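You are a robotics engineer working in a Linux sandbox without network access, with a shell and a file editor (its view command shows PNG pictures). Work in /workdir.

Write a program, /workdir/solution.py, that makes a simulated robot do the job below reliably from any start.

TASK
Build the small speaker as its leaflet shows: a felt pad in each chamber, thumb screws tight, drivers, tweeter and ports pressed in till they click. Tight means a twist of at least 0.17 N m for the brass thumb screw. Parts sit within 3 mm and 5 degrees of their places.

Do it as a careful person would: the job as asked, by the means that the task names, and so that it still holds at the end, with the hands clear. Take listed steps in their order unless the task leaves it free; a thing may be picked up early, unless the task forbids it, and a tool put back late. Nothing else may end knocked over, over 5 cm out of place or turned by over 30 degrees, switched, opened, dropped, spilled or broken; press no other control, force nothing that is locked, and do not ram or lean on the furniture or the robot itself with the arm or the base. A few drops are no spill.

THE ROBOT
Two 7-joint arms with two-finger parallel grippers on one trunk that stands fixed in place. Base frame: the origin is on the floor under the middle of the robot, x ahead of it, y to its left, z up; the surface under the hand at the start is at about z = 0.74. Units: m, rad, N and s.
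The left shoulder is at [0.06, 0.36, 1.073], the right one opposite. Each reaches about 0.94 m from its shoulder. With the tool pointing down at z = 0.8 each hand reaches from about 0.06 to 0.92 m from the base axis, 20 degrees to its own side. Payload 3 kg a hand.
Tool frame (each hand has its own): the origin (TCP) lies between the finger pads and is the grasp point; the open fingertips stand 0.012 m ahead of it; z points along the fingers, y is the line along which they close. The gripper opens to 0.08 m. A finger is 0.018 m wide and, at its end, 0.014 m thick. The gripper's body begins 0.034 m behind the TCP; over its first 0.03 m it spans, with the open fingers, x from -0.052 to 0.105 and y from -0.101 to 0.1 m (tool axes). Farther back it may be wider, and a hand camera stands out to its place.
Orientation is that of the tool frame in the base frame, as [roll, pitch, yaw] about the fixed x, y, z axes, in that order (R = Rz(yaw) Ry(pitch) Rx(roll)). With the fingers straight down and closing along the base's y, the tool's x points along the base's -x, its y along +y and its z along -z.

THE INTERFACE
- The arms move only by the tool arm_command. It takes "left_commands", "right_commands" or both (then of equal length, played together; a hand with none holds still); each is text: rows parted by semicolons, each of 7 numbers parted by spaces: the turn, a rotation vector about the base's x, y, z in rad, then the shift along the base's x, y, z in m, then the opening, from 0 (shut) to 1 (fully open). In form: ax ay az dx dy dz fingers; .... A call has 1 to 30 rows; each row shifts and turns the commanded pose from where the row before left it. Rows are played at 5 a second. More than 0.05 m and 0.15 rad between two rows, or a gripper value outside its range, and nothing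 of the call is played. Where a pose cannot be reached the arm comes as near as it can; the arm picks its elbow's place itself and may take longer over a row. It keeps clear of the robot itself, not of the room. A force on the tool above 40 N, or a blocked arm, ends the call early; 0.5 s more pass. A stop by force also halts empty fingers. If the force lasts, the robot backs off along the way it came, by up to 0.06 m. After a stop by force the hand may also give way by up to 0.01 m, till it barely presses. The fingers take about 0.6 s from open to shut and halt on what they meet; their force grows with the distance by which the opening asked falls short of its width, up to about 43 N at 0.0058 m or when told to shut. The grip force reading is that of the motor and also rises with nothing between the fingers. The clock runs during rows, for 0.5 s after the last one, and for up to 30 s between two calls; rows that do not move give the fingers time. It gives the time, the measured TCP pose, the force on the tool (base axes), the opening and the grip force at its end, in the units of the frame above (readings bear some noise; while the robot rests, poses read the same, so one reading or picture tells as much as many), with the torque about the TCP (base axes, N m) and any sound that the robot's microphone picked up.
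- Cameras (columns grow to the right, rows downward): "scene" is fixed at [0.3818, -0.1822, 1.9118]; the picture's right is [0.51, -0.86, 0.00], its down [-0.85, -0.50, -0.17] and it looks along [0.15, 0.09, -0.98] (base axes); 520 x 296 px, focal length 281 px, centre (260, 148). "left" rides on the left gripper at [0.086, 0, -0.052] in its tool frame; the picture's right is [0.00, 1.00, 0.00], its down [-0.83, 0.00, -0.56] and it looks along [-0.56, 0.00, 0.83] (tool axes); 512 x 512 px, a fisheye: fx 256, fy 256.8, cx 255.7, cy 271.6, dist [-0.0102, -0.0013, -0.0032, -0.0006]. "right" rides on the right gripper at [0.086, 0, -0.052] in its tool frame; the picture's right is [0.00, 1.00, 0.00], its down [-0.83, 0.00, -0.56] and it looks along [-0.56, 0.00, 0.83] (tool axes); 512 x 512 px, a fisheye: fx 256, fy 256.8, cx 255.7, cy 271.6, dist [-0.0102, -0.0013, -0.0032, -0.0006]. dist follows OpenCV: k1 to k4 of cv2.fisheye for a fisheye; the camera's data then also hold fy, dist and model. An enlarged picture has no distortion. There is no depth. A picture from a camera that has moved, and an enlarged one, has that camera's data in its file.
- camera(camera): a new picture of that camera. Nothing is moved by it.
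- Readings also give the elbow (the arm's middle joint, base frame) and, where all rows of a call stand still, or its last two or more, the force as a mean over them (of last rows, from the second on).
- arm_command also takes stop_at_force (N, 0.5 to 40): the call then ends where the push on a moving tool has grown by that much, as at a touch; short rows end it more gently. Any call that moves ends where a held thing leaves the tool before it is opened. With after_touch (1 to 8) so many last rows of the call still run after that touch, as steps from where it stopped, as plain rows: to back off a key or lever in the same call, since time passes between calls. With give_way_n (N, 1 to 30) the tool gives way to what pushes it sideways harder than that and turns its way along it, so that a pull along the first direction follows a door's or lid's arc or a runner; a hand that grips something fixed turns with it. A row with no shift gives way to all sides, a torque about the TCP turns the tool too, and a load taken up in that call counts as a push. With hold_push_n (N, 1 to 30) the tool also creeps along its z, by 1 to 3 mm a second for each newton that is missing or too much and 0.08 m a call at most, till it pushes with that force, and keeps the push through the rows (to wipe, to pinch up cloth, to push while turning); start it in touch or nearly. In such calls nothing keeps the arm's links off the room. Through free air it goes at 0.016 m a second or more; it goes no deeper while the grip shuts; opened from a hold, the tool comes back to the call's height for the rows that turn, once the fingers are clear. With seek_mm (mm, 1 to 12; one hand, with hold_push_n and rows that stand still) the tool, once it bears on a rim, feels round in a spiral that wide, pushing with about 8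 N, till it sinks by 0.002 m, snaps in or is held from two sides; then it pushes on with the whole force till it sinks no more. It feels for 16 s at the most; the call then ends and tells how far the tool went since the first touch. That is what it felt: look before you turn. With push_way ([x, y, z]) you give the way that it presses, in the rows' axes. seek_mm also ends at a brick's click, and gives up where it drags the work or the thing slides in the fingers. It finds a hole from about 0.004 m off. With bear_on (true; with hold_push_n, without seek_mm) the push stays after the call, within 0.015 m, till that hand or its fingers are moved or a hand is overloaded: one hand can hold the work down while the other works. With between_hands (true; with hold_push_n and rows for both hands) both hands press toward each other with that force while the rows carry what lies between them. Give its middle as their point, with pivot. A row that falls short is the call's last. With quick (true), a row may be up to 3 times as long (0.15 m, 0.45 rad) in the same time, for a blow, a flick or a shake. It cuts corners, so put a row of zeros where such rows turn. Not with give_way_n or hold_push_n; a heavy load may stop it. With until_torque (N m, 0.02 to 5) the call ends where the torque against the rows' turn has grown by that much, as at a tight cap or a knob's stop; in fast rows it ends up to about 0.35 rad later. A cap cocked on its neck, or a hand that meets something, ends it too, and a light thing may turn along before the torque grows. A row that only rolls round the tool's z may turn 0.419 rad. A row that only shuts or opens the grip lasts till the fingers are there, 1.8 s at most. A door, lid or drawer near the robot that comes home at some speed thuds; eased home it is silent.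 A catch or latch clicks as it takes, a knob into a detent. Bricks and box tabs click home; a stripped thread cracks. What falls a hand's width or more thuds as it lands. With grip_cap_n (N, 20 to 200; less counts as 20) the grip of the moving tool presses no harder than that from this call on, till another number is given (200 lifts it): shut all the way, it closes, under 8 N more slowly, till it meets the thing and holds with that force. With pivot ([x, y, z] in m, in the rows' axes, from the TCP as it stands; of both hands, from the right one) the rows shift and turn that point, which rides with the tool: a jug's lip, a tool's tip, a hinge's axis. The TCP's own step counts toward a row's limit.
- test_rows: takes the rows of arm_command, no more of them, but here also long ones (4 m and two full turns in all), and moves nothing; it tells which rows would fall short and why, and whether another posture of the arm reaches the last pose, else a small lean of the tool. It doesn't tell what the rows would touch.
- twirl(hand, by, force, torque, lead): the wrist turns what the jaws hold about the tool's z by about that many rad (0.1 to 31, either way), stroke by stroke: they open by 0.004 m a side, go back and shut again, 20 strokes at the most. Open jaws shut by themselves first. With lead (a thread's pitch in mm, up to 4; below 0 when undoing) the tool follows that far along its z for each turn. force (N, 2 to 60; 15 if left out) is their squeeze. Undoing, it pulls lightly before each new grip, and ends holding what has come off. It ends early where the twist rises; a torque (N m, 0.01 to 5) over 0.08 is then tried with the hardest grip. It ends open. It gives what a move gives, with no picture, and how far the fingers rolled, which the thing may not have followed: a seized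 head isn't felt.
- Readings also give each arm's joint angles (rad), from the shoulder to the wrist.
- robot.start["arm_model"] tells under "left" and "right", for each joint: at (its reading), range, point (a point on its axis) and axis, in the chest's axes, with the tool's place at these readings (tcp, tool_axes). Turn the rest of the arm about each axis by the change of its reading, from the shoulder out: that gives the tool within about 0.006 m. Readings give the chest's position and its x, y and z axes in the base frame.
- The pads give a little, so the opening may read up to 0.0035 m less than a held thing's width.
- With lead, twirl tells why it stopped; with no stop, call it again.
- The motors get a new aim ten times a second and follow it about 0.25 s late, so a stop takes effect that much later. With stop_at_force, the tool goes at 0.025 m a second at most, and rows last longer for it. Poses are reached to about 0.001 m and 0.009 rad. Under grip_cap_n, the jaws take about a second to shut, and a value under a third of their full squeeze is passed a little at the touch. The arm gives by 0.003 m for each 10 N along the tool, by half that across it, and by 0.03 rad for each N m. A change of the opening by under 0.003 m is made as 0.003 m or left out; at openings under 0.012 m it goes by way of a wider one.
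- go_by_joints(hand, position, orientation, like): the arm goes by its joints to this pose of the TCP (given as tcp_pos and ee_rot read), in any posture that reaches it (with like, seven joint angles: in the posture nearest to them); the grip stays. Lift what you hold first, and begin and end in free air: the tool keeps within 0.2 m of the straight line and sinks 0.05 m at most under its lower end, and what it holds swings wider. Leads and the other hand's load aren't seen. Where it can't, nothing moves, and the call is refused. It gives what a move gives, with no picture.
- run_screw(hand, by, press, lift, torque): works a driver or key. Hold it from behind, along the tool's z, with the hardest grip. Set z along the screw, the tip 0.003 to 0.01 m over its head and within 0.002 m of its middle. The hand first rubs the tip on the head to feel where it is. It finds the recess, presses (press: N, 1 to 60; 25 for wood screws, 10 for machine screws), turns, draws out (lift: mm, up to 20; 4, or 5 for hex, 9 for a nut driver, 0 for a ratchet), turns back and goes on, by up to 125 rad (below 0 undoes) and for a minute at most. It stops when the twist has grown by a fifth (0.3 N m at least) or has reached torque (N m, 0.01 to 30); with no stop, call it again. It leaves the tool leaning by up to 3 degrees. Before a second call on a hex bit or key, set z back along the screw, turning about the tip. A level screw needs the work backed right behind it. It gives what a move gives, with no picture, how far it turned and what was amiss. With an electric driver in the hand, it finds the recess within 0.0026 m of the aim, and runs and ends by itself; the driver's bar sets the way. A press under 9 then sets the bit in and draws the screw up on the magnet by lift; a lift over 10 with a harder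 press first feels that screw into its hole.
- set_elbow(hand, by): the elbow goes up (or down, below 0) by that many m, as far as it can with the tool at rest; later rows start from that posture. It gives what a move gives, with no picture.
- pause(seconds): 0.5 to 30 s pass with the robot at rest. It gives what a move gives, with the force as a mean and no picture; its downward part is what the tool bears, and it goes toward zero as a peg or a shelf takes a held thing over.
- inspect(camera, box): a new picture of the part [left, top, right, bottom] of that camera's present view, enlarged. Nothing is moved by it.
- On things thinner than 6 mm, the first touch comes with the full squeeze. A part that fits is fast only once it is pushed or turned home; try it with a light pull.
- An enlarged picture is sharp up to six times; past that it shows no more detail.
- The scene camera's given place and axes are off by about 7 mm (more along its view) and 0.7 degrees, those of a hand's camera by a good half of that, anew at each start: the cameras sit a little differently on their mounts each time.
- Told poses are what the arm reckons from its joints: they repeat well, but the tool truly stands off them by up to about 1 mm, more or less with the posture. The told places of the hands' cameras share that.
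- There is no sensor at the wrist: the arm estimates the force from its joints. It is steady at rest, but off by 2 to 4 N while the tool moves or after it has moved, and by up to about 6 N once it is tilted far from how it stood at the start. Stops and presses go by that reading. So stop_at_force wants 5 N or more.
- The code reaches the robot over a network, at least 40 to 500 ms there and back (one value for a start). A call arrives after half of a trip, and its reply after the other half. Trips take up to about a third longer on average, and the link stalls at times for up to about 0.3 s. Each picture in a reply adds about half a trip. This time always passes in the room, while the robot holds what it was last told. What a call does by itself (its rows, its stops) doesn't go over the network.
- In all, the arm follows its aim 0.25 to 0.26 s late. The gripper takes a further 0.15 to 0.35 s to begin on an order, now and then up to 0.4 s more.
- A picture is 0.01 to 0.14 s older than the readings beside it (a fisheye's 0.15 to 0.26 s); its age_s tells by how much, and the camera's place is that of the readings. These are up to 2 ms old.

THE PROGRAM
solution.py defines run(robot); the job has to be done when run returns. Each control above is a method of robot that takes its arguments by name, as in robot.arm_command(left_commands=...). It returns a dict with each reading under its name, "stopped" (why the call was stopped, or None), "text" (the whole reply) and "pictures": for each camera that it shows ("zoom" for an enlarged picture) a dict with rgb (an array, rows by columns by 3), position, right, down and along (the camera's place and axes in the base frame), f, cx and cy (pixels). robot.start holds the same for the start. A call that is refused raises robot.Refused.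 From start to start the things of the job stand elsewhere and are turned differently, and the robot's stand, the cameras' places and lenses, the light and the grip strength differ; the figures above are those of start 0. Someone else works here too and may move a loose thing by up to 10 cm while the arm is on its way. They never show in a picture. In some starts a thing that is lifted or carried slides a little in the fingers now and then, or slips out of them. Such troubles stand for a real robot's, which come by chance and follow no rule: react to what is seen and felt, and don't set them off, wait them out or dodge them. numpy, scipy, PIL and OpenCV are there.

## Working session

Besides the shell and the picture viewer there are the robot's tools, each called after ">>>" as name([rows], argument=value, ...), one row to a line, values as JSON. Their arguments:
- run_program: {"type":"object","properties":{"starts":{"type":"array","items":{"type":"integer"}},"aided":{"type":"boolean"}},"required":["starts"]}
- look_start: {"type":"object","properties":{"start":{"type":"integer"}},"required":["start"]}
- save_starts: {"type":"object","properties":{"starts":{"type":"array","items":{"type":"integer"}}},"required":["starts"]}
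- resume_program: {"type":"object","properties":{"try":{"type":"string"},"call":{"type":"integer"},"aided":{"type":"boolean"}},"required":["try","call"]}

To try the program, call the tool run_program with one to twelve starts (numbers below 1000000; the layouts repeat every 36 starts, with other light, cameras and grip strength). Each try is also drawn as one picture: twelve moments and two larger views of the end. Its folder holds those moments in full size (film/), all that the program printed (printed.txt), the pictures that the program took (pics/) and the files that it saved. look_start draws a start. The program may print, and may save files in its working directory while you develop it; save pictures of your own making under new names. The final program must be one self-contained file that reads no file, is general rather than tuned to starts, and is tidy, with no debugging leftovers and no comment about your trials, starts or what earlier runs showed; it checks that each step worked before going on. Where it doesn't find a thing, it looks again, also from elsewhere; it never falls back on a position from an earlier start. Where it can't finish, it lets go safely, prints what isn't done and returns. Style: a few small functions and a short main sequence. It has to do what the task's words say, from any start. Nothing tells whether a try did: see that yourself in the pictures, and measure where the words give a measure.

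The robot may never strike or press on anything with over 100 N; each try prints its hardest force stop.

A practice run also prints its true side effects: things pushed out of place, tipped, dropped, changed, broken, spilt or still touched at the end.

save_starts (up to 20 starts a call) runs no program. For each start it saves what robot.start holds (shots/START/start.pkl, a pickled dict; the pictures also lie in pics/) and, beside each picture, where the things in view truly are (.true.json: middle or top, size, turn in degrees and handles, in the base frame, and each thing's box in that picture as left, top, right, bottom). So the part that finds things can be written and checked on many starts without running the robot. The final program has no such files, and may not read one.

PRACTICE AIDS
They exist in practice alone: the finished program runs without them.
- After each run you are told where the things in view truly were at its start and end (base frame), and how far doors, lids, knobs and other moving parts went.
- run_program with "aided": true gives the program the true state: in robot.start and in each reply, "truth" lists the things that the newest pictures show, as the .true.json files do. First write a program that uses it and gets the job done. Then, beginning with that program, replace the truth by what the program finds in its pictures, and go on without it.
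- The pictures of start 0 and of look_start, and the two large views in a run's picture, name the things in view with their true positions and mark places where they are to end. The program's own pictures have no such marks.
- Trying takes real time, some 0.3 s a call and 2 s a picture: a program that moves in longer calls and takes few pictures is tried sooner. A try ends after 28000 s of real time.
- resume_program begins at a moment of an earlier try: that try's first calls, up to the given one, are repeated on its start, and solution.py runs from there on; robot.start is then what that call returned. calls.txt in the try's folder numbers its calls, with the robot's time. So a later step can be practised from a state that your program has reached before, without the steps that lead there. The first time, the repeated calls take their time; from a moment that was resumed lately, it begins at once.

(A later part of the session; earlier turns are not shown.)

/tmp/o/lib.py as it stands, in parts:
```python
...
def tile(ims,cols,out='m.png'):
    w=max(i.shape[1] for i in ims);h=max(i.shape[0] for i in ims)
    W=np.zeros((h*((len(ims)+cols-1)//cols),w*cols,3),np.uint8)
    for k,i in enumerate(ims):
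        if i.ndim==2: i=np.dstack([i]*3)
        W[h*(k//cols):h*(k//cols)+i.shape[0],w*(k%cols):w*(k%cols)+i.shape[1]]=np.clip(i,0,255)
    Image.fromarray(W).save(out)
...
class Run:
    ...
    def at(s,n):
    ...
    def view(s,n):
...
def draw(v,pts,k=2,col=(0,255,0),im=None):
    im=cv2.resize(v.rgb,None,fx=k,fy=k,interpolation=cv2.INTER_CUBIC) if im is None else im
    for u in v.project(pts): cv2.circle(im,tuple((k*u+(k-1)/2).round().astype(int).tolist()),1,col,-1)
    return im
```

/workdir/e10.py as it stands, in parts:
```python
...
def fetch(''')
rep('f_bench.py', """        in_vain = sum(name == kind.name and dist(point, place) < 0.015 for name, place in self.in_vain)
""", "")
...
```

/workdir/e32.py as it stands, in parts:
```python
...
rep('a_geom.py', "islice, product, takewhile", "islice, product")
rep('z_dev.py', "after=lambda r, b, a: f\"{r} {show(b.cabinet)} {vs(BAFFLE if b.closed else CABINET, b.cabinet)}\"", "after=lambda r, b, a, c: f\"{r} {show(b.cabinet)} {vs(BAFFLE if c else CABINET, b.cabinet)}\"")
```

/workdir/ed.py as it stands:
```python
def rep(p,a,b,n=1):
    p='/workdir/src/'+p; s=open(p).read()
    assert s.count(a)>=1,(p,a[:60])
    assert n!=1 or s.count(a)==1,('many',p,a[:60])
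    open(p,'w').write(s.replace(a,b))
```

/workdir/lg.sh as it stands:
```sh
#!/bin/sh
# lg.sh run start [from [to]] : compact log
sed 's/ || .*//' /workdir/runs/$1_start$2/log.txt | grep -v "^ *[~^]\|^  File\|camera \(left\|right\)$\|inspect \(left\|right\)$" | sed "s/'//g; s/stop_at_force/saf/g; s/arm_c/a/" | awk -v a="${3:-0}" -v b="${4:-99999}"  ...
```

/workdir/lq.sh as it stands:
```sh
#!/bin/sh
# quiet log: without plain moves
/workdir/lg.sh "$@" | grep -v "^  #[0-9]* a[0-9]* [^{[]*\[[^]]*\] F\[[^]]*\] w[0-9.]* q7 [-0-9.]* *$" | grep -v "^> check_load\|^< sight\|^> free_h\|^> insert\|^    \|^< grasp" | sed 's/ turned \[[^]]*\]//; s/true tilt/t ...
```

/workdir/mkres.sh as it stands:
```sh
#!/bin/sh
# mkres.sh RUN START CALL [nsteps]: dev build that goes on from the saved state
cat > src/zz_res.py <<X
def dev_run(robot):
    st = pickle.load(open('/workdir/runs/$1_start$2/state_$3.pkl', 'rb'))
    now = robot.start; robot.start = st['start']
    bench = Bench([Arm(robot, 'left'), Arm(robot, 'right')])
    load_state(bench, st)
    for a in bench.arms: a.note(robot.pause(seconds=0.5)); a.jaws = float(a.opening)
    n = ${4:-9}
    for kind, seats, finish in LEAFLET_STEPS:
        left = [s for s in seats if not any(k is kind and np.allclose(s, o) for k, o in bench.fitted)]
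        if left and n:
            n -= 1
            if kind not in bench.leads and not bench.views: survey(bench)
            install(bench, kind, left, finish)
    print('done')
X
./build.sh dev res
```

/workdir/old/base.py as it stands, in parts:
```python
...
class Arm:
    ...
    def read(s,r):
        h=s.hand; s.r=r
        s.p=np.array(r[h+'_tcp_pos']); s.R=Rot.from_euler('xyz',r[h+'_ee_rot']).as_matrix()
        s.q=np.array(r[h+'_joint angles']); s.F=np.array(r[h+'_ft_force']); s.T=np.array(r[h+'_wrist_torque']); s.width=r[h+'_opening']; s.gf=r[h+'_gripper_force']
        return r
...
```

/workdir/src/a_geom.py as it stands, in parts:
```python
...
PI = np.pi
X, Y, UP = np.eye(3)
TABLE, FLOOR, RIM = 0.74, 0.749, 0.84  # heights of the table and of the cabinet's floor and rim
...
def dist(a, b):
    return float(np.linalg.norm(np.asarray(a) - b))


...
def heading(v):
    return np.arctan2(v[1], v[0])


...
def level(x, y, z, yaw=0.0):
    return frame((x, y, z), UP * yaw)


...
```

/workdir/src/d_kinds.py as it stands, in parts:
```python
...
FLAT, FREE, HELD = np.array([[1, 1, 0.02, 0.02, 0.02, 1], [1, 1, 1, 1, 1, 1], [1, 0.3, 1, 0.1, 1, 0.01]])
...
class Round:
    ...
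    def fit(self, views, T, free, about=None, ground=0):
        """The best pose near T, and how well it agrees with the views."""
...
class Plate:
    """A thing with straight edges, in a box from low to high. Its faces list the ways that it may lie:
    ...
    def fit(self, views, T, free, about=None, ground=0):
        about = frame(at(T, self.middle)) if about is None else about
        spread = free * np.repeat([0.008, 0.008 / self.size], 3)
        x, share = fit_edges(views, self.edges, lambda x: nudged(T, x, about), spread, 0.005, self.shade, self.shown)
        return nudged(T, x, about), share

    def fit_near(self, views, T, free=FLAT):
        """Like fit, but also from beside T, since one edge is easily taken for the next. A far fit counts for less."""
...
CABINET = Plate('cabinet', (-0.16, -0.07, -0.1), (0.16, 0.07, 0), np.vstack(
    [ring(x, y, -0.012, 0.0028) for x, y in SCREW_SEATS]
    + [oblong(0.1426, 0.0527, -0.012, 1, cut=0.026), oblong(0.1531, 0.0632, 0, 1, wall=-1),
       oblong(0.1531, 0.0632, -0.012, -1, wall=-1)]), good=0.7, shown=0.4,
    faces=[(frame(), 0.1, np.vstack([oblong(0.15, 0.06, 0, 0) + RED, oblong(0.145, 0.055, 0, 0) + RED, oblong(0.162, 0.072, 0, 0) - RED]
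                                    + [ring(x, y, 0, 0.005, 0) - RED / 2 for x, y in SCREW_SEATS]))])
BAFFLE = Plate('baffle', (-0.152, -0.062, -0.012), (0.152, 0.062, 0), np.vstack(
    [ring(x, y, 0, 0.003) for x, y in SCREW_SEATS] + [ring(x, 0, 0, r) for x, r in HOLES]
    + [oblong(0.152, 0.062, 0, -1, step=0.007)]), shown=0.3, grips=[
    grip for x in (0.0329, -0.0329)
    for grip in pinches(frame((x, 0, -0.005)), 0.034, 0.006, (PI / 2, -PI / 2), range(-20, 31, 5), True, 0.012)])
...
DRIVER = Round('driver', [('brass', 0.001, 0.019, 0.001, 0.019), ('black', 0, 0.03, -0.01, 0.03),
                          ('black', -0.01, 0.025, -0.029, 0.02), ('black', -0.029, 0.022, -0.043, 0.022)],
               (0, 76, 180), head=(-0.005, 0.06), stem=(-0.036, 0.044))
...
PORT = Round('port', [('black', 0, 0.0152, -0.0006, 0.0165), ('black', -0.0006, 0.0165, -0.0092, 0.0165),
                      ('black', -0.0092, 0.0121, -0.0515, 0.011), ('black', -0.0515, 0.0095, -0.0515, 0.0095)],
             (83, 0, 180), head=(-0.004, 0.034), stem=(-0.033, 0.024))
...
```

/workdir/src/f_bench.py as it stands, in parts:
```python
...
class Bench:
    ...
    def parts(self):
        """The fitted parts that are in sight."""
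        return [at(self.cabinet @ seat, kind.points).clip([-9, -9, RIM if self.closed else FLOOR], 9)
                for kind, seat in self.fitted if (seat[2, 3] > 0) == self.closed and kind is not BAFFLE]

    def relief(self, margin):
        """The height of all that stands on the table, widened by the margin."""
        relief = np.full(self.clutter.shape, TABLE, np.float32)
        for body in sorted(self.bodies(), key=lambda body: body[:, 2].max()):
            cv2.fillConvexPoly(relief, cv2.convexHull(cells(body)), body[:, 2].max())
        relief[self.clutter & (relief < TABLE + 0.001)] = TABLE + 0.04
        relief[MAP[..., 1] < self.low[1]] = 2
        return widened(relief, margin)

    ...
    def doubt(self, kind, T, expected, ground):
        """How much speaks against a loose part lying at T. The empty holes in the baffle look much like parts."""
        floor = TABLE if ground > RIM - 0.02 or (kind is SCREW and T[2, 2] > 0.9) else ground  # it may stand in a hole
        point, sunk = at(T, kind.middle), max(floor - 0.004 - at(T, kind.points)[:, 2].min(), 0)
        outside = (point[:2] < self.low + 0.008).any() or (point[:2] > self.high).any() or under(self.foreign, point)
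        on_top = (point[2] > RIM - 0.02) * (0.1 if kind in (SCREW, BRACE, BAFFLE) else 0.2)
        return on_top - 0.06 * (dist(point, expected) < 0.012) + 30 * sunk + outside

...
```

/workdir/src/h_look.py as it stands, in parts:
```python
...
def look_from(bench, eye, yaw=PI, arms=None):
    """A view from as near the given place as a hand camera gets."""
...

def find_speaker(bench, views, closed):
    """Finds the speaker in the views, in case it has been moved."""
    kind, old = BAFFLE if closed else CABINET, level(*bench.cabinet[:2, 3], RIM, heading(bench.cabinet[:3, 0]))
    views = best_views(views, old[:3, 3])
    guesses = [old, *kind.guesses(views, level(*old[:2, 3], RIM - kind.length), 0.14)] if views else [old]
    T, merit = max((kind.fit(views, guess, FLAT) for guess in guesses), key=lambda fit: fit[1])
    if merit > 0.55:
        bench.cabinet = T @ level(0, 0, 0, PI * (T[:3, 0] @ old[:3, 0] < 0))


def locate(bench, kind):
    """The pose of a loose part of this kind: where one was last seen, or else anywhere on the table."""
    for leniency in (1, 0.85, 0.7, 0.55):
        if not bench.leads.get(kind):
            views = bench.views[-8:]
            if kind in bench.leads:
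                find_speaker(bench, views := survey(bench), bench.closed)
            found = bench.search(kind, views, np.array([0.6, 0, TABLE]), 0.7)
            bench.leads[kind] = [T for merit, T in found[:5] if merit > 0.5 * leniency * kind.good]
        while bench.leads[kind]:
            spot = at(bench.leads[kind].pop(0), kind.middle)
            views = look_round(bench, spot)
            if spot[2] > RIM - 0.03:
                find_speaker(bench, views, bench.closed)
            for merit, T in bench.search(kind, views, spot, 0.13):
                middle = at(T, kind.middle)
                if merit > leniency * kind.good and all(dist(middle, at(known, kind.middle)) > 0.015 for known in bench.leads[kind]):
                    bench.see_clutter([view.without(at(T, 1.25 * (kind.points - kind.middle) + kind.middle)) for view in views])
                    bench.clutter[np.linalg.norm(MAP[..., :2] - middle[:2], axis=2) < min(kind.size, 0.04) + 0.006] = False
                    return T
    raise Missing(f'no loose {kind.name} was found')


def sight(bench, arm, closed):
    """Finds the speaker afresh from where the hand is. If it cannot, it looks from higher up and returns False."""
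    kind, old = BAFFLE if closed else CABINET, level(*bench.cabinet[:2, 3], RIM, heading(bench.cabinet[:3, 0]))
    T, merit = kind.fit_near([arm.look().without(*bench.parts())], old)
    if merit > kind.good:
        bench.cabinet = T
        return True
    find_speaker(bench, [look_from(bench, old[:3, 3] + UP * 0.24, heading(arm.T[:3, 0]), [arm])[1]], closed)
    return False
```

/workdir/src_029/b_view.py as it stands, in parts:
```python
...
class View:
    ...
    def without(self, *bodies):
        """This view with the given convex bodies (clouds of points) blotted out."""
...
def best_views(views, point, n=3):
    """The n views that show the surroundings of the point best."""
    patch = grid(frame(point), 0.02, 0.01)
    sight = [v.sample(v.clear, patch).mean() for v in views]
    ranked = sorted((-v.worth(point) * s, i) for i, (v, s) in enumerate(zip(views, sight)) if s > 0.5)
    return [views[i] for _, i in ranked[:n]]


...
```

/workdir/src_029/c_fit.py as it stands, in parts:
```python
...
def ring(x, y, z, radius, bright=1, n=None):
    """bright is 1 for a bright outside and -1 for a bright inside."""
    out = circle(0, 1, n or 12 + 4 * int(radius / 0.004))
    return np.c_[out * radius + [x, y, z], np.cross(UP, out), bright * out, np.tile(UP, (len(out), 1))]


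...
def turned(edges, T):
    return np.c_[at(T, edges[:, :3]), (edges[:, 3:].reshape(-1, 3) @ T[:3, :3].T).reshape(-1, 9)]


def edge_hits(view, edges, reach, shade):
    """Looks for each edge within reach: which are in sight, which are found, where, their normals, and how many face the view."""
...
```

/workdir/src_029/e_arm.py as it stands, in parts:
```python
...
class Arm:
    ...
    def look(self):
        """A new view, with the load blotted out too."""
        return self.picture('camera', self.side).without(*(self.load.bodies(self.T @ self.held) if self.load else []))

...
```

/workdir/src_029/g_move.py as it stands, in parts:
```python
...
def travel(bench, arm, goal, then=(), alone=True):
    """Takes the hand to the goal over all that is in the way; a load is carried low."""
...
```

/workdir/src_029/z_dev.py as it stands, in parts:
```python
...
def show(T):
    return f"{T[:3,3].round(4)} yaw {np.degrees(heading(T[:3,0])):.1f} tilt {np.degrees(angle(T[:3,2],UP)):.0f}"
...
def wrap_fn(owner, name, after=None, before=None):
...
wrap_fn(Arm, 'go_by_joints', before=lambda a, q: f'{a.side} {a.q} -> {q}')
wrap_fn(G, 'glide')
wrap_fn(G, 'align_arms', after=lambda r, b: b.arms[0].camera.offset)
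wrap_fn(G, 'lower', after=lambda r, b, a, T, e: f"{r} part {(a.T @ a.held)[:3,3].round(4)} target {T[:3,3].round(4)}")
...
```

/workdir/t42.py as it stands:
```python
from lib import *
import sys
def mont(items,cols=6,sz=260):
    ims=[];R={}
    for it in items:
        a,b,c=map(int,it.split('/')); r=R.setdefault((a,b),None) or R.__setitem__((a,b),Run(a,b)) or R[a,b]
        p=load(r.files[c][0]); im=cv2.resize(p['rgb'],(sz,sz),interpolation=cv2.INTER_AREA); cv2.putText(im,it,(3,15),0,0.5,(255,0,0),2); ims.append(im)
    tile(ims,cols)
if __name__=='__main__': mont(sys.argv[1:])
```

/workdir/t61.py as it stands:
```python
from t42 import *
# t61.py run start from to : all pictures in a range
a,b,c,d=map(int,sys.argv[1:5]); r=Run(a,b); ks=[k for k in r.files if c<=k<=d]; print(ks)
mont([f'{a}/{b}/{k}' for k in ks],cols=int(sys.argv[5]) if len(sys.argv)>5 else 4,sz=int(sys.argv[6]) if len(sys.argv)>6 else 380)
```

```bash
cd /workdir; W=200 ./lg.sh 029 24 836 880 | grep -v "^  #[0-9]* a[0-9]* [^{[]*\[[^]]*\] F\[[^]]*\] w[0-9.]* q7 [-0-9.]* *$" | grep -v "go_by" | awk '!/fit sight/ || ++n%25==1' | cut -c1-330 | head -50; grep "#879" runs/029_start24/log.txt | cut -c1-700
```

```text
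  #836 a8 t3027.5 L p[0.4196,0.0417,0.8805] F[-1.3,-0.4,-0.1] w0.0545 q7 -2.314 {saf: 8} 
< grasp 0s held [-0.0005 -0.0003  0.0013] z [-0.336 -0.007 -0.942]
> insert 
< sight 3s False [0.5939 0.0102 0.8402] yaw 89.8 tilt 0 
< sight 3s False [0.5939 0.0102 0.8402] yaw 89.8 tilt 0 
< sight 3s False [0.5939 0.0102 0.8402] yaw 89.8 tilt 0 
< sight 3s False [0.5939 0.0102 0.8402] yaw 89.8 tilt 0 
< sight 5s False [0.5939 0.0102 0.8402] yaw 89.8 tilt 0 
< sight 5s False [0.5939 0.0102 0.8402] yaw 89.8 tilt 0 
< sight 4s False [0.5939 0.0102 0.8402] yaw 89.8 tilt 0 
!! insert: the port does not go into its seat
> free_hands 
> lay_down 
  #876 a9 t3138.1 L p[0.4187,-0.242,0.7732] F[-2.4,-1.9,0.8] w0.032 q7 -0.836 {saf: 6} [stopped in row 9 (left hand): TOUCH]
> fetch ===== port (1 to go) after call 878
  #879 a30 t3143.0 L p[0.3805,-0.242,0.8707] F[-2.2,-0.9,-0.8] w0.054 q7 -0.922  [left hand out of reach,approached as far as the arm can: row 3 (row 3: the arm would meet the other arm; short by 0.01
!! glide: the left arm fell short
  #879 arm_c30 t3143.0 L p[0.3805,-0.242,0.8707] F[-2.2,-0.9,-0.8] w0.054 q7 -0.922  ['left hand out of reach,approached as far as the arm can: row 3 (row 3: the arm would meet the other arm; short by 0.012 m and 0.0 rad)'] || [0.993, 0.649, 0.272, 1.794, -1.403, 0.972, -0.922] || rot[3.14, -0.874, 0.007] g0.0 M[0.05, 0.08, -0.13]
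```

```bash
cd /workdir; W=200 ./lg.sh 029 24 836 848 | grep "fit sight" | head -30 | cut -c1-90; grep -n "camera" runs/029_start24/log.txt | sed -n '/#8[45]/p' | head -5; python3 t61.py 29 24 838 850 3 420; grep -c "sight .* False" runs/029_start*/log.txt
```

```text
119:  #84 camera left
1217:  #844 camera left
1219:  #846 camera left
1226:  #851 camera left
1228:  #853 camera left
[844, 846]
runs/029_start18/log.txt:0
runs/029_start19/log.txt:0
runs/029_start20/log.txt:0
runs/029_start21/log.txt:0
runs/029_start22/log.txt:3
runs/029_start23/log.txt:0
runs/029_start24/log.txt:8
runs/029_start25/log.txt:0
runs/029_start26/log.txt:1
runs/029_start27/log.txt:0
runs/029_start28/log.txt:1
runs/029_start29/log.txt:7
```

View /workdir/m.png

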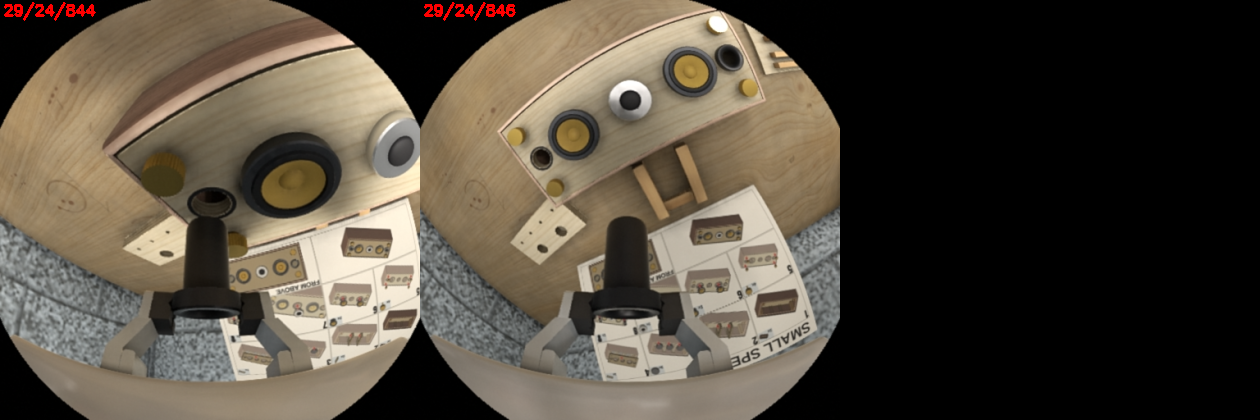

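```bash
cd /workdir; cat t92.py; for s in 22 26 28 29; do echo == $s; W=150 ./lg.sh 029 $s | grep -B1 "sight .* False\|^> fetch" | grep "False" | uniq -c;  grep -B3 "sight .* False" runs/029_start$s/log.txt | grep camera | tr '\n' ' '; done
```

```text
from lib import *
rng=np.random.default_rng(1); out={False:[],True:[]}
for run,s in [(int(a),int(b)) for a,b in (x.split('/') for x in sys.argv[1:])]:
    R=Run(run,s); last=None; n=0; held=None; kind=None; phase=None
    for l in R.log:
        if m:=re.match(r'  #(\d+) camera',l): last=int(m[1])
        if m:=re.match(r'> fetch ===== ([a-z ]+) \(',l): kind={k.name:k for k,_,_ in LEAFLET_STEPS}[m[1]]
        if m:=re.match(r'< grasp \S+ held \[(.*?)\]',l): held=np.array(m[1].split(),float)
        if l.startswith(('> insert','> finished')): phase=l[2]
        if m:=re.match(r'< sight \S+ True \[(.*?)\] yaw (\S+) tilt \d+ \[err \[(.*?)\]',l):
            b=R.at(last); closed=b.closed or (kind is BAFFLE and phase=='f'); n+=1
            if closed and n%4: continue
            T=level(*np.array(m[1].split(),float),np.radians(float(m[2]))); e=np.array(m[3].split(),float)/1000
            if np.linalg.norm(e)>0.004: continue
            b.cabinet=T; v=R.view(last).without(*b.parts()); K=BAFFLE if closed else CABINET
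            if phase=='i':
                if kind is BRACE: v=v.without(*BRACE.bodies(v.tool@frame(held,X*PI)))
                elif kind is BAFFLE: v=v.without(at(v.tool,block((-.07,-.2,0),(.07,.2,.016),.02)))
                else: v=v.without(at(v.tool@frame(held,X*PI),kind.points))
            if not closed and n%2: continue
            a,m0=K.fit_near([v],T); sh=rng.uniform(-.03,.03,2)*rng.random(); c,m1=K.fit_near([v],T@level(*sh,0,rng.normal(0,.02)))
            out[closed].append((m0,dist(a[:3,3],T[:3,3]),m1,dist(c[:3,3],T[:3,3]),np.linalg.norm(sh),f'{s}/{last}/{kind.name[:4]}{phase}'))
pickle.dump(out,open(f'sight{sys.argv[1][-2:]}.pkl','wb'))
== 22
      1 < sight 3s False [ 0.6278 -0.0013  0.8394] yaw 89.3 tilt 0 
      1 < sight 4s False [ 0.6278 -0.0013  0.8394] yaw 89.3 tilt 0 
      1 < sight 3s False [ 0.6278 -0.0013  0.8394] yaw 89.3 tilt 0 
  #604 camera right   #606 camera right   #608 camera right   #610 camera right   #612 camera right   #614 camera right == 26
      1 < sight 4s False [0.4621 0.0215 0.8391] yaw 172.4 tilt 0 
  #564 camera left   #566 camera left == 28
      1 < sight 3s False [ 0.4786 -0.0877  0.8396] yaw 2.2 tilt 0 
  #589 camera right   #591 camera right == 29
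      1 < sight 5s False [0.5769 0.0275 0.8396] yaw 89.1 tilt 0 
      1 < sight 4s False [0.5769 0.0275 0.8396] yaw 89.1 tilt 0 
      1 < sight 3s False [0.5781 0.0275 0.8402] yaw 89.1 tilt 0 
      1 < sight 3s False [0.5778 0.0264 0.8402] yaw 89.0 tilt 0 
      3 < sight 3s False [0.5773 0.0255 0.8402] yaw 88.8 tilt 0 
  #537 camera left   #539 camera left   #541 camera left   #543 camera left   #625 camera left   #627 camera left   #637 camera left   #639 camera left   #650 camera left   #652 camera left   #654 camera left   #656 camera left   #658 camera left   #660 camera left 
```

```bash
cd /workdir; cat > t95.py <<'E'
from lib import *
ims=[]
for s,n,cab in ((24,844,(0.5939,0.0102,89.8)),(22,604,(0.6278,-0.0013,89.3)),(29,537,(0.5769,0.0275,89.1)),(29,650,(0.5773,0.0255,88.8)),(26,564,(0.4621,0.0215,172.4)),(28,589,(0.4786,-0.0877,2.2))):
    R=Run(29,s); b=R.at(n); b.cabinet=T=level(cab[0],cab[1],RIM,np.radians(cab[2]))
    v=R.view(n).without(*b.parts())
    a,m=BAFFLE.fit([v],T,FLAT); a2,m2=BAFFLE.fit_near([v],T)
    seen,ok,uv,nn,nf=edge_hits(v,turned(BAFFLE.edges,a),0.0015,'light')
    print(s,n,round(m,2),round(m2,2),(a[:3,3]-T[:3,3]).round(4),'seen',seen.sum(),'ok',ok.sum(),'facing',nf, len(b.fitted))
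    P=at(a,BAFFLE.edges[:,:3]); im=draw(v,P[ok],1); im=draw(v,P[seen&~ok],1,(255,0,0),im); im=(im*(0.6+0.4*v.clear[...,None])).astype(np.uint8); ims.append(im[:400])
tile(ims,3)
E
python3 t95.py
```

```text
24 844 0.45 0.45 [0.0029 0.0014 0.0004] seen 79 ok 64 facing 332 14
22 604 0.48 0.48 [-0.0007  0.0009  0.0002] seen 105 ok 67 facing 332 14
29 537 0.49 0.49 [-0.001  -0.0007  0.0006] seen 88 ok 79 facing 332 13
29 650 0.44 0.45 [ 0.0003 -0.0003  0.0002] seen 107 ok 62 facing 332 14
26 564 0.52 0.52 [ 0.      0.0004 -0.    ] seen 64 ok 52 facing 332 13
28 589 0.57 0.57 [0.0007 0.0005 0.0005] seen 97 ok 65 facing 332 12
```

View /workdir/m.png

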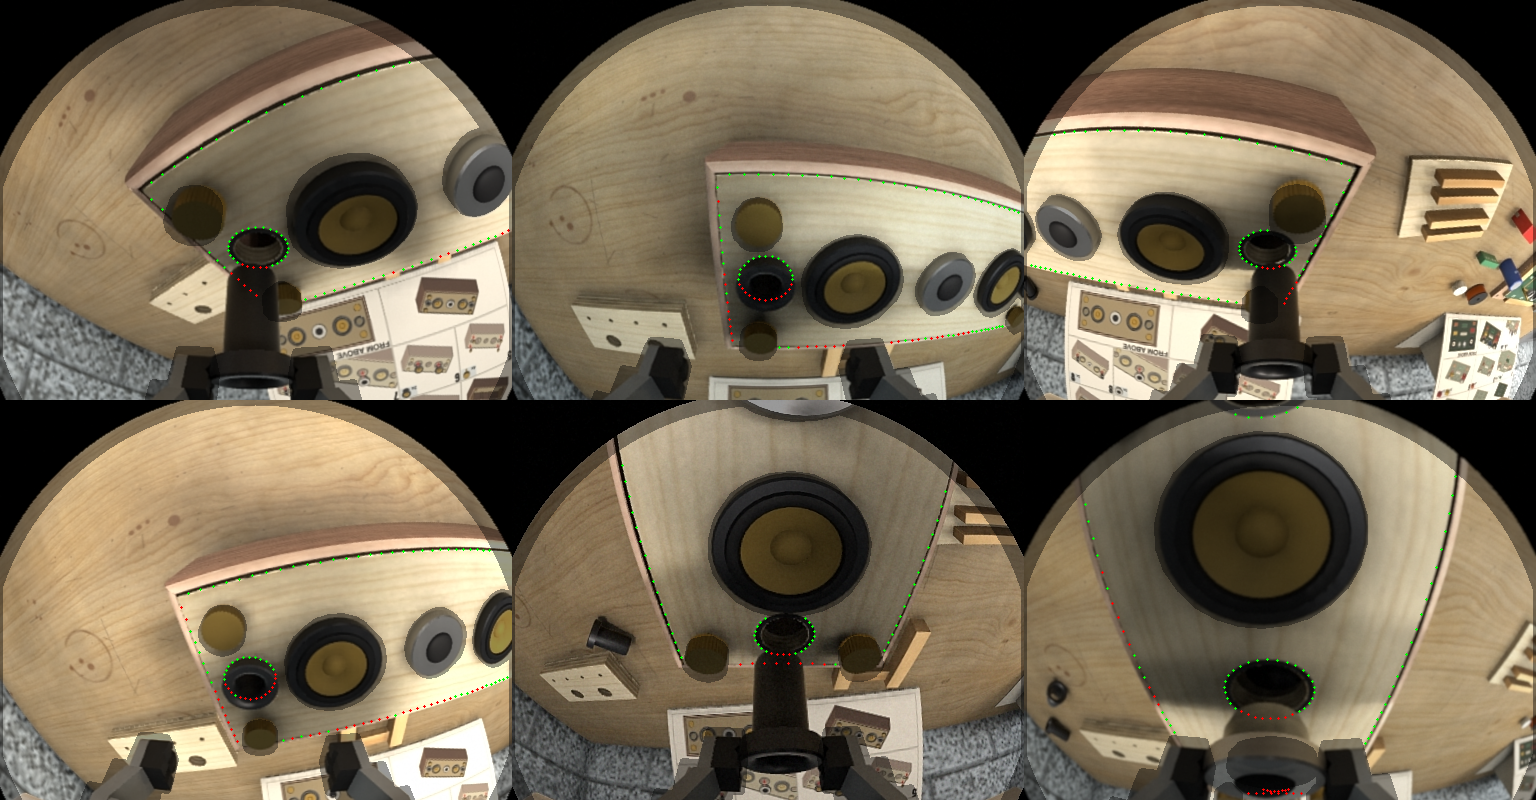

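```bash
cd /workdir; cat > e1.py <<'E'
from ed import rep
s=open('src/h_look.py').read()
a=s.index('def find_speaker'); b=s.index('def locate')
s=s[:a]+'''def find_speaker(bench, views, closed):
    """Finds the speaker in the views, in case it has been moved. Tells whether it was made out."""
    kind, old = copy(BAFFLE if closed else CABINET), level(*bench.cabinet[:2, 3], RIM, heading(bench.cabinet[:3, 0]))
    for part, seat in bench.fitted:
        if seat[2, 3] > 0:  # it covers the edge of its hole
            kind.edges = kind.edges[np.linalg.norm(kind.edges[:, :2] - seat[:2, 3], axis=1) > part.holds[0][1] / 2]
    views = best_views(views, old[:3, 3])
    guesses = [old, *kind.guesses(views, level(*old[:2, 3], RIM - kind.length), 0.14)]
    T, merit = max((kind.fit(views, guess, FLAT) for guess in guesses), key=lambda fit: fit[1])
    if merit > 0.55:
        bench.cabinet = T @ level(0, 0, 0, PI * (T[:3, 0] @ old[:3, 0] < 0))
    return merit > 0.55


'''+s[b:]
a=s.index('def sight')
s=s[:a]+'''def sight(bench, arm, closed):
    """Finds the speaker afresh from where the hand is, and tells whether it did. A look from higher up settles a doubt."""
    kind, old = BAFFLE if closed else CABINET, level(*bench.cabinet[:2, 3], RIM, heading(bench.cabinet[:3, 0]))
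    here, (T, merit) = arm.aim, kind.fit_near([arm.look().without(*bench.parts())], old)
    if merit < kind.good:
        _, view = look_from(bench, old[:3, 3] + UP * 0.24, heading(here[:3, 0]), [arm])
        if not find_speaker(bench, [view], closed) or merit < 0.3 or dist(T[:3, 3], bench.cabinet[:3, 3]) > 0.005:
            return False
        travel(bench, arm, here)
    bench.cabinet = T
    return True


'''
open('src/h_look.py','w').write(s)
E
python3 e1.py; cat > t95.py <<'E'
from lib import *
import lib
f0=Plate.fit
rng=np.random.default_rng(0)
for s,n,cab in ((24,846,(0.5939,0.0102,89.8)),(22,606,(0.6278,-0.0013,89.3)),(29,539,(0.5769,0.0275,89.1)),(29,652,(0.5773,0.0255,88.8)),(26,566,(0.4621,0.0215,172.4)),(28,591,(0.4786,-0.0877,2.2))):
    R=Run(29,s); b=R.at(n); T=level(cab[0],cab[1],RIM,np.radians(cab[2])); v=R.view(n)
    for sh in ((0,0,0),(0.06,0,0),(-0.03,0.06,0.3)):
        b.cabinet=T@level(sh[0],sh[1],0,sh[2]); M=[]
        def fit(*a,**k): r=f0(*a,**k); M.append(round(float(r[1]),2)); return r
        Plate.fit=fit
        ok=find_speaker(b,[v],True); print(s,n,ok,M,(b.cabinet[:3,3]-T[:3,3]).round(4))
    b.cabinet=T; print(find_speaker(b,[],True))
E
python3 t95.py
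```

```text
24 846 True [0.72, 0.49, 0.33, 0.34, 0.29, 0.33] [ 0.0021  0.0007 -0.0007]
24 846 False [0.33, 0.49, 0.34, 0.35, 0.29, 0.37] [0.0002 0.06   0.    ]
24 846 False [0.13, 0.49, 0.36, 0.34, 0.35, 0.38] [-0.0601 -0.0298  0.    ]
False
22 606 True [0.6, 0.53, 0.31, 0.4, 0.42, 0.27] [-0.0005 -0.001  -0.0002]
22 606 False [0.34, 0.51, 0.42, 0.31, 0.29, 0.35] [0.0007 0.06   0.    ]
22 606 False [0.16, 0.37, 0.31, 0.4, 0.31, 0.42] [-0.0604 -0.0293  0.    ]
False
29 539 True [0.67, 0.67, 0.35, 0.34, 0.35, 0.34] [ 0.0001 -0.0008 -0.0004]
29 539 True [0.34, 0.67, 0.35, 0.34, 0.35, 0.26] [ 0.0001 -0.0008 -0.0004]
29 539 True [0.15, 0.67, 0.35, 0.33, 0.4, 0.35] [ 0.0001 -0.0008 -0.0004]
False
29 652 False [0.55, 0.55, 0.4, 0.3, 0.34, 0.41] [0. 0. 0.]
29 652 False [0.38, 0.54, 0.35, 0.34, 0.29, 0.42] [0.0013 0.06   0.    ]
29 652 False [0.13, 0.54, 0.33, 0.39, 0.28, 0.34] [-0.0606 -0.0287  0.    ]
False
26 566 True [0.7, 0.7, 0.38, 0.26, 0.17, 0.27] [ 0.0001  0.     -0.0007]
26 566 True [0.49, 0.7, 0.37, 0.15, 0.28, 0.46] [ 0.0001  0.     -0.0007]
26 566 True [0.09, 0.73, 0.38, 0.26, 0.27, 0.18] [ 0.0001  0.     -0.0008]
False
28 591 True [0.73, 0.73, 0.26, 0.18, 0.19, 0.24] [ 0.     -0.     -0.0004]
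28 591 True [0.27, 0.73, 0.26, 0.17, 0.18, 0.26] [ 0.     -0.     -0.0004]
28 591 True [0.08, 0.73, 0.26, 0.19, 0.24, 0.33] [ 0.     -0.     -0.0004]
False
```

```bash
cd /workdir; cat > e1.py <<'E'
from ed import rep
rep('h_look.py', """    for part, seat in bench.fitted:
        if seat[2, 3] > 0:  # it covers the edge of its hole
            kind.edges = kind.edges[np.linalg.norm(kind.edges[:, :2] - seat[:2, 3], axis=1) > part.holds[0][1] / 2]
""", """    for part, seat in bench.fitted:
        if seat[2, 3] > 0:  # it covers the edge of its hole, and a black one shows against the wood instead
            radius = part.points[:, 0].max()
            kind.edges = kind.edges[np.linalg.norm(kind.edges[:, :2] - seat[:2, 3], axis=1) > radius]
            for z, side in ((0, 1), (seat[2, 3], -1)) if part in (DRIVER, PORT) else ():
                edges = ring(*seat[:2, 3], z, radius)
                kind.edges = np.r_[kind.edges, np.c_[edges[:, :9], side * edges[:, 6:9]]]
""")
E
python3 e1.py; python3 t95.py
```

```text
24 846 True [0.82, 0.82, 0.35, 0.29, 0.31, 0.27] [ 0.002   0.0009 -0.0007]
24 846 True [0.26, 0.82, 0.34, 0.29, 0.31, 0.29] [ 0.002   0.0009 -0.0007]
24 846 True [0.16, 0.82, 0.35, 0.28, 0.26, 0.34] [ 0.002   0.0009 -0.0007]
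False
22 606 True [0.86, 0.86, 0.25, 0.33, 0.34, 0.23] [-0.0009 -0.0005 -0.0009]
22 606 True [0.26, 0.85, 0.33, 0.3, 0.26, 0.25] [-0.0009 -0.0005 -0.0009]
22 606 True [0.11, 0.84, 0.25, 0.33, 0.27, 0.34] [-0.0009 -0.0005 -0.0009]
False
29 539 True [0.76, 0.76, 0.3, 0.3, 0.32, 0.34] [ 0.0001 -0.0007 -0.0005]
29 539 True [0.29, 0.76, 0.33, 0.3, 0.32, 0.35] [ 0.0001 -0.0007 -0.0005]
29 539 True [0.18, 0.76, 0.3, 0.3, 0.42, 0.32] [ 0.0001 -0.0007 -0.0005]
False
29 652 True [0.73, 0.73, 0.33, 0.33, 0.37, 0.31] [-0.0007 -0.0009 -0.0007]
29 652 True [0.3, 0.73, 0.31, 0.34, 0.32, 0.32] [-0.0007 -0.0009 -0.0007]
29 652 True [0.16, 0.73, 0.35, 0.32, 0.31, 0.34] [-0.0007 -0.0009 -0.0007]
False
26 566 True [0.81, 0.47, 0.27, 0.27, 0.22, 0.26] [ 0.0001 -0.     -0.001 ]
26 566 True [0.38, 0.81, 0.3, 0.2, 0.25, 0.38] [ 0.0001 -0.     -0.001 ]
26 566 False [0.14, 0.47, 0.31, 0.26, 0.27, 0.19] [ 0.0218 -0.0634  0.    ]
False
28 591 True [0.8, 0.8, 0.22, 0.18, 0.17, 0.21] [ 0.     -0.     -0.0004]
28 591 True [0.22, 0.8, 0.2, 0.18, 0.17, 0.21] [ 0.     -0.     -0.0004]
28 591 True [0.06, 0.8, 0.2, 0.16, 0.21, 0.27] [ 0.     -0.     -0.0004]
False
```

```bash
cd /workdir; cat > e1.py <<'E'
from ed import rep
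s=open('src/h_look.py').read()
a=s.index('def find_speaker'); b=s.index('def locate')
s=s[:a]+'''def find_speaker(bench, views, closed):
    """Finds the speaker in the views, in case it has been moved. Tells whether it was made out."""
    kind, old = bench.front() if closed else CABINET, level(*bench.cabinet[:2, 3], RIM, heading(bench.cabinet[:3, 0]))
    views = best_views(views, old[:3, 3])
    guesses = [T @ level(0, 0, 0, PI * (T[:3, 0] @ old[:3, 0] < 0))
               for T in (old, *kind.guesses(views, level(*old[:2, 3], RIM - kind.length), 0.14))]
    T, merit = max((kind.fit(views, guess, FLAT) for guess in guesses), key=lambda fit: fit[1])
    if merit > 0.55:
        bench.cabinet = T
    return merit > 0.55


'''+s[b:]
open('src/h_look.py','w').write(s)
rep('f_bench.py', """    def relief(self, margin):""", """    def front(self):
        \"\"\"The baffle as it looks now: fitted parts cover the edges of their holes, and black ones show against the wood.\"\"\"
        front = copy(BAFFLE)
        for kind, seat in self.fitted:
            if seat[2, 3] > 0:
                radius = kind.points[:, 0].max()
                front.edges = front.edges[np.linalg.norm(front.edges[:, :2] - seat[:2, 3], axis=1) > radius]
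                for z, side in ((0, 1), (seat[2, 3], -1)) if kind in (DRIVER, PORT) else ():
                    rim = ring(*seat[:2, 3], z, radius)
                    front.edges = np.r_[front.edges, np.c_[rim[:, :9], side * rim[:, 6:9]]]
        return front

    def relief(self, margin):""")
E
python3 e1.py; python3 t95.py | cut -c1-60; W=170 ./lq.sh 029 26 | grep -B7 -A3 "met something" | grep -v go_by; W=170 ./lq.sh 029 28 | grep "^!!"; grep -h "^!!" runs/029_start*/log.txt | sort | uniq -c | sort -n -r
```

```text
24 846 True [0.82, 0.82, 0.35, 0.29, 0.31, 0.27] [ 0.002   0
24 846 True [0.26, 0.82, 0.34, 0.29, 0.31, 0.29] [ 0.002   0
24 846 True [0.16, 0.82, 0.35, 0.28, 0.26, 0.34] [ 0.002   0
False
22 606 True [0.86, 0.86, 0.25, 0.33, 0.34, 0.23] [-0.0009 -0
22 606 True [0.26, 0.85, 0.33, 0.3, 0.26, 0.25] [-0.0009 -0.
22 606 True [0.11, 0.84, 0.25, 0.33, 0.27, 0.34] [-0.0009 -0
False
29 539 True [0.76, 0.76, 0.3, 0.3, 0.32, 0.34] [ 0.0001 -0.0
29 539 True [0.29, 0.76, 0.33, 0.3, 0.32, 0.35] [ 0.0001 -0.
29 539 True [0.18, 0.76, 0.3, 0.3, 0.42, 0.32] [ 0.0001 -0.0
False
29 652 True [0.73, 0.73, 0.33, 0.33, 0.37, 0.31] [-0.0007 -0
29 652 True [0.3, 0.73, 0.31, 0.34, 0.32, 0.32] [-0.0007 -0.
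29 652 True [0.16, 0.73, 0.35, 0.32, 0.31, 0.34] [-0.0007 -0
False
26 566 True [0.81, 0.47, 0.27, 0.27, 0.22, 0.26] [ 0.0001 -0
26 566 True [0.38, 0.81, 0.3, 0.2, 0.25, 0.38] [ 0.0001 -0. 
26 566 False [0.14, 0.47, 0.31, 0.26, 0.27, 0.19] [ 0.0218 -
False
28 591 True [0.8, 0.8, 0.22, 0.18, 0.17, 0.21] [ 0.     -0. 
28 591 True [0.22, 0.8, 0.2, 0.17, 0.17, 0.21] [ 0.     -0. 
28 591 True [0.06, 0.8, 0.2, 0.16, 0.21, 0.27] [ 0.     -0. 
False
> lay_down 
  #311 a9 t1130.7 R p[0.459,-0.2003,0.7526] F[0.8,-0.7,-0.3] w0.0207 q7 0.806 {saf: 6} [stopped in row 9 (right hand): TOUCH]
< search 3s thumb screw 0.94 [ 0.455 -0.177  0.75 ] t90 | 0.62 [ 0.389 -0.255  0.75 ] t90 | 0.56 [ 0.526 -0.141  0.796] t66 | 0.53 [ 0.515 -0.257  0.797] t61
< locate 5s [ 0.4552 -0.1767  0.7505] yaw -140.3 tilt 90 
< plan 2s right final False w 0.005 lean 0 cam 0 meet [ 0.44  -0.2    0.889] giver lean 45 cam -90 taker lean 45 cam 90
  fit pick thumb screw merit 0.94 moved [-2.6 -0.3  0. ] 
  #322 a10 t1157.7 R p[0.4825,-0.1772,0.7753] F[-0.3,-1.0,1.2] w0.0246 q7 -2.136 {saf: 8} [stopped in row 4 (right hand): TOUCH]
!! fetch: the hand met something on its way to the thumb screw
> fetch ===== thumb screw (2 to go) after call 323
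< search 5s thumb screw 0.84 [ 0.455 -0.177  0.75 ] t90 | 0.60 [ 0.389 -0.256  0.75 ] t90 | 0.48 [ 0.46  -0.118  0.796] t53 | 0.47 [ 0.536 -0.265  0.754] t69
< locate 7s [ 0.4552 -0.1765  0.7505] yaw -180.0 tilt 90 
< plan 10s right final False w 0 lean 0 cam 30
  fit pick thumb screw merit 0.92 moved [-1.9 -1.5  0. ] 
  #337 a10 t1206.4 R p[0.4592,-0.1769,0.7631] F[0.4,-1.3,0.0] w0.0327 q7 -2.978 {saf: 8} [stopped in row 7 (right hand): TOUCH]
!! fetch: the hand met something on its way to the thumb screw
> fetch ===== thumb screw (2 to go) after call 338
< search 5s thumb screw 0.71 [ 0.455 -0.177  0.75 ] t90 | 0.59 [ 0.389 -0.257  0.75 ] t90 | 0.54 [ 0.515 -0.256  0.796] t65 | 0.51 [ 0.472 -0.12   0.797] t47 | 0.11 [ 0.5
< locate 7s [ 0.4552 -0.1769  0.7505] yaw -180.0 tilt 90 
!! fetch: the felt pad is no longer there
!! grasp: the grip on the thumb screw failed
      7 !! drag: no hand gets to the thumb screw
      6 !! grasp: the grip on the thumb screw failed
      3 !! glide: the thumb screw slipped out
      3 !! fetch: the thumb screw is no longer there
      2 !! fetch: the thumb screw is stuck
      2 !! fetch: the hand met something on its way to the thumb screw
      2 !! fetch: the felt pad is no longer there
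      1 !! insert: the port does not go into its seat
      1 !! glide: the left arm fell short
      1 !! glide: the felt pad slipped out
      1 !! glide: the driver slipped out
      1 !! fetch: the brace slipped out
      1 !! fetch: no good grip on the port was found
      1 !! calibrate: the cabinet was not made out
```

```bash
cd /workdir; cat > e1.py <<'E'
from ed import rep
rep('h_look.py', """    T, merit = max((kind.fit(views, guess, FLAT) for guess in guesses), key=lambda fit: fit[1])
    if merit > 0.55:""", """    T, merit = kind.fit_near(views, max((kind.fit(views, guess, FLAT) for guess in guesses), key=lambda fit: fit[1])[0])
    if merit > 0.55:""")
rep('z_dev.py', "wrap_fn(G, 'glide')", "wrap_fn(G, 'glide')\nwrap_fn(G, 'find_speaker', after=lambda r, b, v, c: f'{r} {show(b.cabinet)}')")
E
python3 e1.py; time python3 t95.py | grep True | sed 's/\[.*\] \[/[/' ; ./mkres.sh 029 19 302 1
```

```text
24 846 True [ 0.002   0.0009 -0.001 ]
24 846 True [ 0.002   0.0009 -0.001 ]
24 846 True [ 0.002   0.0009 -0.001 ]
22 606 True [-0.0009 -0.0005 -0.0013]
22 606 True [-0.0009 -0.0005 -0.0013]
22 606 True [-0.0009 -0.0005 -0.0013]
29 539 True [ 0.     -0.0007 -0.0007]
29 539 True [ 0.     -0.0006 -0.0007]
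29 539 True [ 0.     -0.0006 -0.0007]
29 652 True [-0.0008 -0.0009 -0.001 ]
29 652 True [-0.0008 -0.0009 -0.001 ]
29 652 True [-0.0008 -0.0009 -0.001 ]
26 566 True [ 0.     -0.0001 -0.0015]
26 566 True [ 0.     -0.0001 -0.0015]
26 566 True [ 0.0001 -0.     -0.001 ]
28 591 True [ 0.      0.     -0.0006]
28 591 True [ 0.     -0.     -0.0006]
28 591 True [ 0.     -0.     -0.0006]
1866 solution.py
real	1m6.422s
user	1m6.444s
sys	0m0.164s
```

>>> resume_program(try="029_start19", call=302)

```text
start 19: the program ran to its end; ended at 1540 s after 60 calls; force stops 0; side effects: none; picture: runs/031_start19/film.png
truly, at the start (base frame, m): small speaker cabinet middle [0.583, 0.05, 0.79], turned -88.0 degrees; window brace middle [0.55, 0.358, 0.787], turned -93.0 degrees; window brace middle [0.602, 0.356, 0.787], turned -93.0 degrees; felt pad middle [0.411, 0.306, 0.75], turned 150.0 degrees; felt pad middle [0.754, 0.369, 0.75], turned -80.0 degrees; felt pad middle [0.757, 0.281, 0.75], turned 178.0 degrees; small baffle middle [0.749, 0.023, 0.768], turned -93.0 degrees; brass thumb screw middle [0.739, -0.226, 0.759], turned 172.0 degrees; brass thumb screw middle [0.488, -0.321, 0.751], turned 143.0 degrees; brass thumb screw middle [0.842, -0.227, 0.751], turned -98.0 degrees; brass thumb screw middle [0.7, -0.412, 0.751], turned -167.0 degrees; cone driver middle [0.399, -0.263, 0.762], turned 151.0 degrees; cone driver middle [0.348, -0.055, 0.762], turned -167.0 degrees; dome tweeter middle [0.625, -0.197, 0.753], turned -116.0 degrees; port tube middle [0.44, -0.156, 0.755], turned 148.0 degrees; port tube middle [0.51, -0.397, 0.755], turned -111.0 degrees
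truly, at the end (base frame, m): small speaker cabinet middle [0.571, 0.046, 0.79], turned -87.0 degrees; window brace middle [0.574, 0.009, 0.787], turned -177.0 degrees; window brace middle [0.569, 0.085, 0.787], turned -177.0 degrees; felt pad middle [0.564, 0.132, 0.759], turned -159.0 degrees; felt pad middle [0.578, -0.036, 0.759], turned -108.0 degrees; small baffle middle [0.571, 0.046, 0.834], turned 93.0 degrees; brass thumb screw middle [0.538, -0.087, 0.839], turned -114.0 degrees; brass thumb screw middle [0.523, 0.175, 0.839], turned 169.0 degrees; brass thumb screw middle [0.605, 0.18, 0.839], turned 173.0 degrees; brass thumb screw middle [0.62, -0.082, 0.839], turned 49.0 degrees; cone driver middle [0.399, -0.263, 0.762], turned 151.0 degrees; cone driver middle [0.348, -0.055, 0.762], turned -167.0 degrees; dome tweeter middle [0.625, -0.197, 0.753], turned -116.0 degrees; port tube middle [0.44, -0.156, 0.755], turned 148.0 degrees; port tube middle [0.51, -0.397, 0.755], turned -111.0 degrees; baffle rest middle [0.749, 0.024, 0.751], turned -93.0 degrees
Trying again, as the thumb screw is not in its seat.
done
```

```bash
cd /workdir; W=200 ./lq.sh 031 19 | grep -v go_by | head -60
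```

```text
  #1 pause t1242.5  {seconds: 0.5} 
  #2 pause t1243.7  {seconds: 0.5} 
> fetch ===== thumb screw (1 to go) after call 2
< search 1s thumb screw 1.17 [ 0.739 -0.222  0.775] t0 | 1.03 [ 0.738 -0.222  0.765] t180
< locate 4s [ 0.7386 -0.2222  0.7752] yaw 0.0 tilt 0 
< plan 1s right final True w 0.022 lean 0 cam 180
  fit pick thumb screw merit 0.81 moved [1.1 0.8 0. ] 
  #17 a10 t1280.8 R p[0.7393,-0.2222,0.7794] F[0.9,0.5,-1.9] w0.0421 q7 0.374 {saf: 8} 
  #19 a12 t1286.0 R p[0.7394,-0.2216,0.8092] F[0.2,-1.4,-2.0] w0.0221 q7 0.365 {saf: 15} 
< slide 1s merit 0.56 moved [ 6.1  0.4 -0.2] turned 45
< check_load 2s True held [0.0068 0.0004 0.0038] z [ 0.702 -0.002 -0.712] 
< slide 1s merit 0.76 moved [ 3.9 -0.4 -4.9] turned 1
< check_load 1s True held [ 0.0107  0.     -0.0011] z [ 0.69  -0.002 -0.724] 
  #27 a6 t1301.1 R p[0.5416,-0.0902,0.8584] F[-3.2,-1.2,0.6] w0.0221 q7 0.89 {saf: 8} [stopped in row 6 (right hand): TOUCH]
< lower 0s True part [ 0.5412 -0.0833  0.8665] target [ 0.5405 -0.0834  0.8588]
> finished [-0.131  0.041  0.019]
  fit hover thumb screw merit 0.38 moved [-1.5  0.3  0. ] 
< finished 2s False
> fetch ===== thumb screw (1 to go) after call 33
< find_speaker 4s True [0.5724 0.0507 0.8399] yaw 93.7 tilt 0
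< search 3s thumb screw 1.00 [ 0.543 -0.089  0.854] t69 | -0.05 [0.547 0.117 0.85 ] t90 | -0.09 [0.503 0.132 0.85 ] t90 | -0.74 [0.561 0.114 0.85 ] t0
< locate 8s [ 0.5426 -0.0886  0.8537] yaw -45.3 tilt 69 
< plan 0s right final True w 0.022 lean 49 cam 127
  fit pick thumb screw merit 0.93 moved [ 1.1 -0.4  0. ] 
  #44 a10 t1356.1 R p[0.5422,-0.0887,0.8608] F[-3.7,-0.6,-0.5] w0.0421 q7 0.698 {saf: 8} 
  #46 a12 t1360.8 R p[0.542,-0.0886,0.8901] F[-5.4,-0.1,0.6] w0.0208 q7 0.728 {saf: 5.5} 
< slide 2s merit 0.75 moved [-2.   0.7  1. ] turned 2
< check_load 2s True held [-0.0074  0.0004  0.0058] z [-0.369  0.006 -0.929] 
  #51 a8 t1372.2 R p[0.5325,-0.0801,0.8626] F[0.5,-0.1,-1.9] w0.0205 q7 1.733 {saf: 8} [stopped in row 7 (right hand): TOUCH]
< lower 0s True part [ 0.5408 -0.0837  0.8599] target [ 0.5404 -0.0829  0.859 ]
> finished [-0.131  0.041  0.019]
  fit hover thumb screw merit 0.95 moved [ 1.5 -0.6 -0. ] 
  #57 a8 t1381.9 R p[0.5394,-0.0839,0.8604] F[-0.3,-0.6,-1.8] w0.0335 q7 1.152 {saf: 8} 
  #58 twirl t1448.8 R p[0.5388,-0.0856,0.8583] F[-1.4,0.1,-1.3] w0.0327 q7 2.072 {by: 31,force: 60,torque: 0.22,lead: 0.8} [fingers rolled: 17.104,strokes: 6]
  #59 twirl t1513.8 R p[0.5385,-0.0862,0.856] F[-1.0,-1.0,0.1] w0.0327 q7 2.073 {by: 31,force: 60,torque: 0.22,lead: 0.8} [fingers rolled: 15.708,strokes: 6]
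  #60 twirl t1539.8 R p[0.538,-0.0866,0.8556] F[-1.2,0.2,-0.5] w0.0327 q7 1.052 {by: 31,force: 60,torque: 0.22,lead: 0.8} [fingers rolled: 2.356,strokes: 3,stopped: the twist at the wrist rose to the 
< finished 1s True
```

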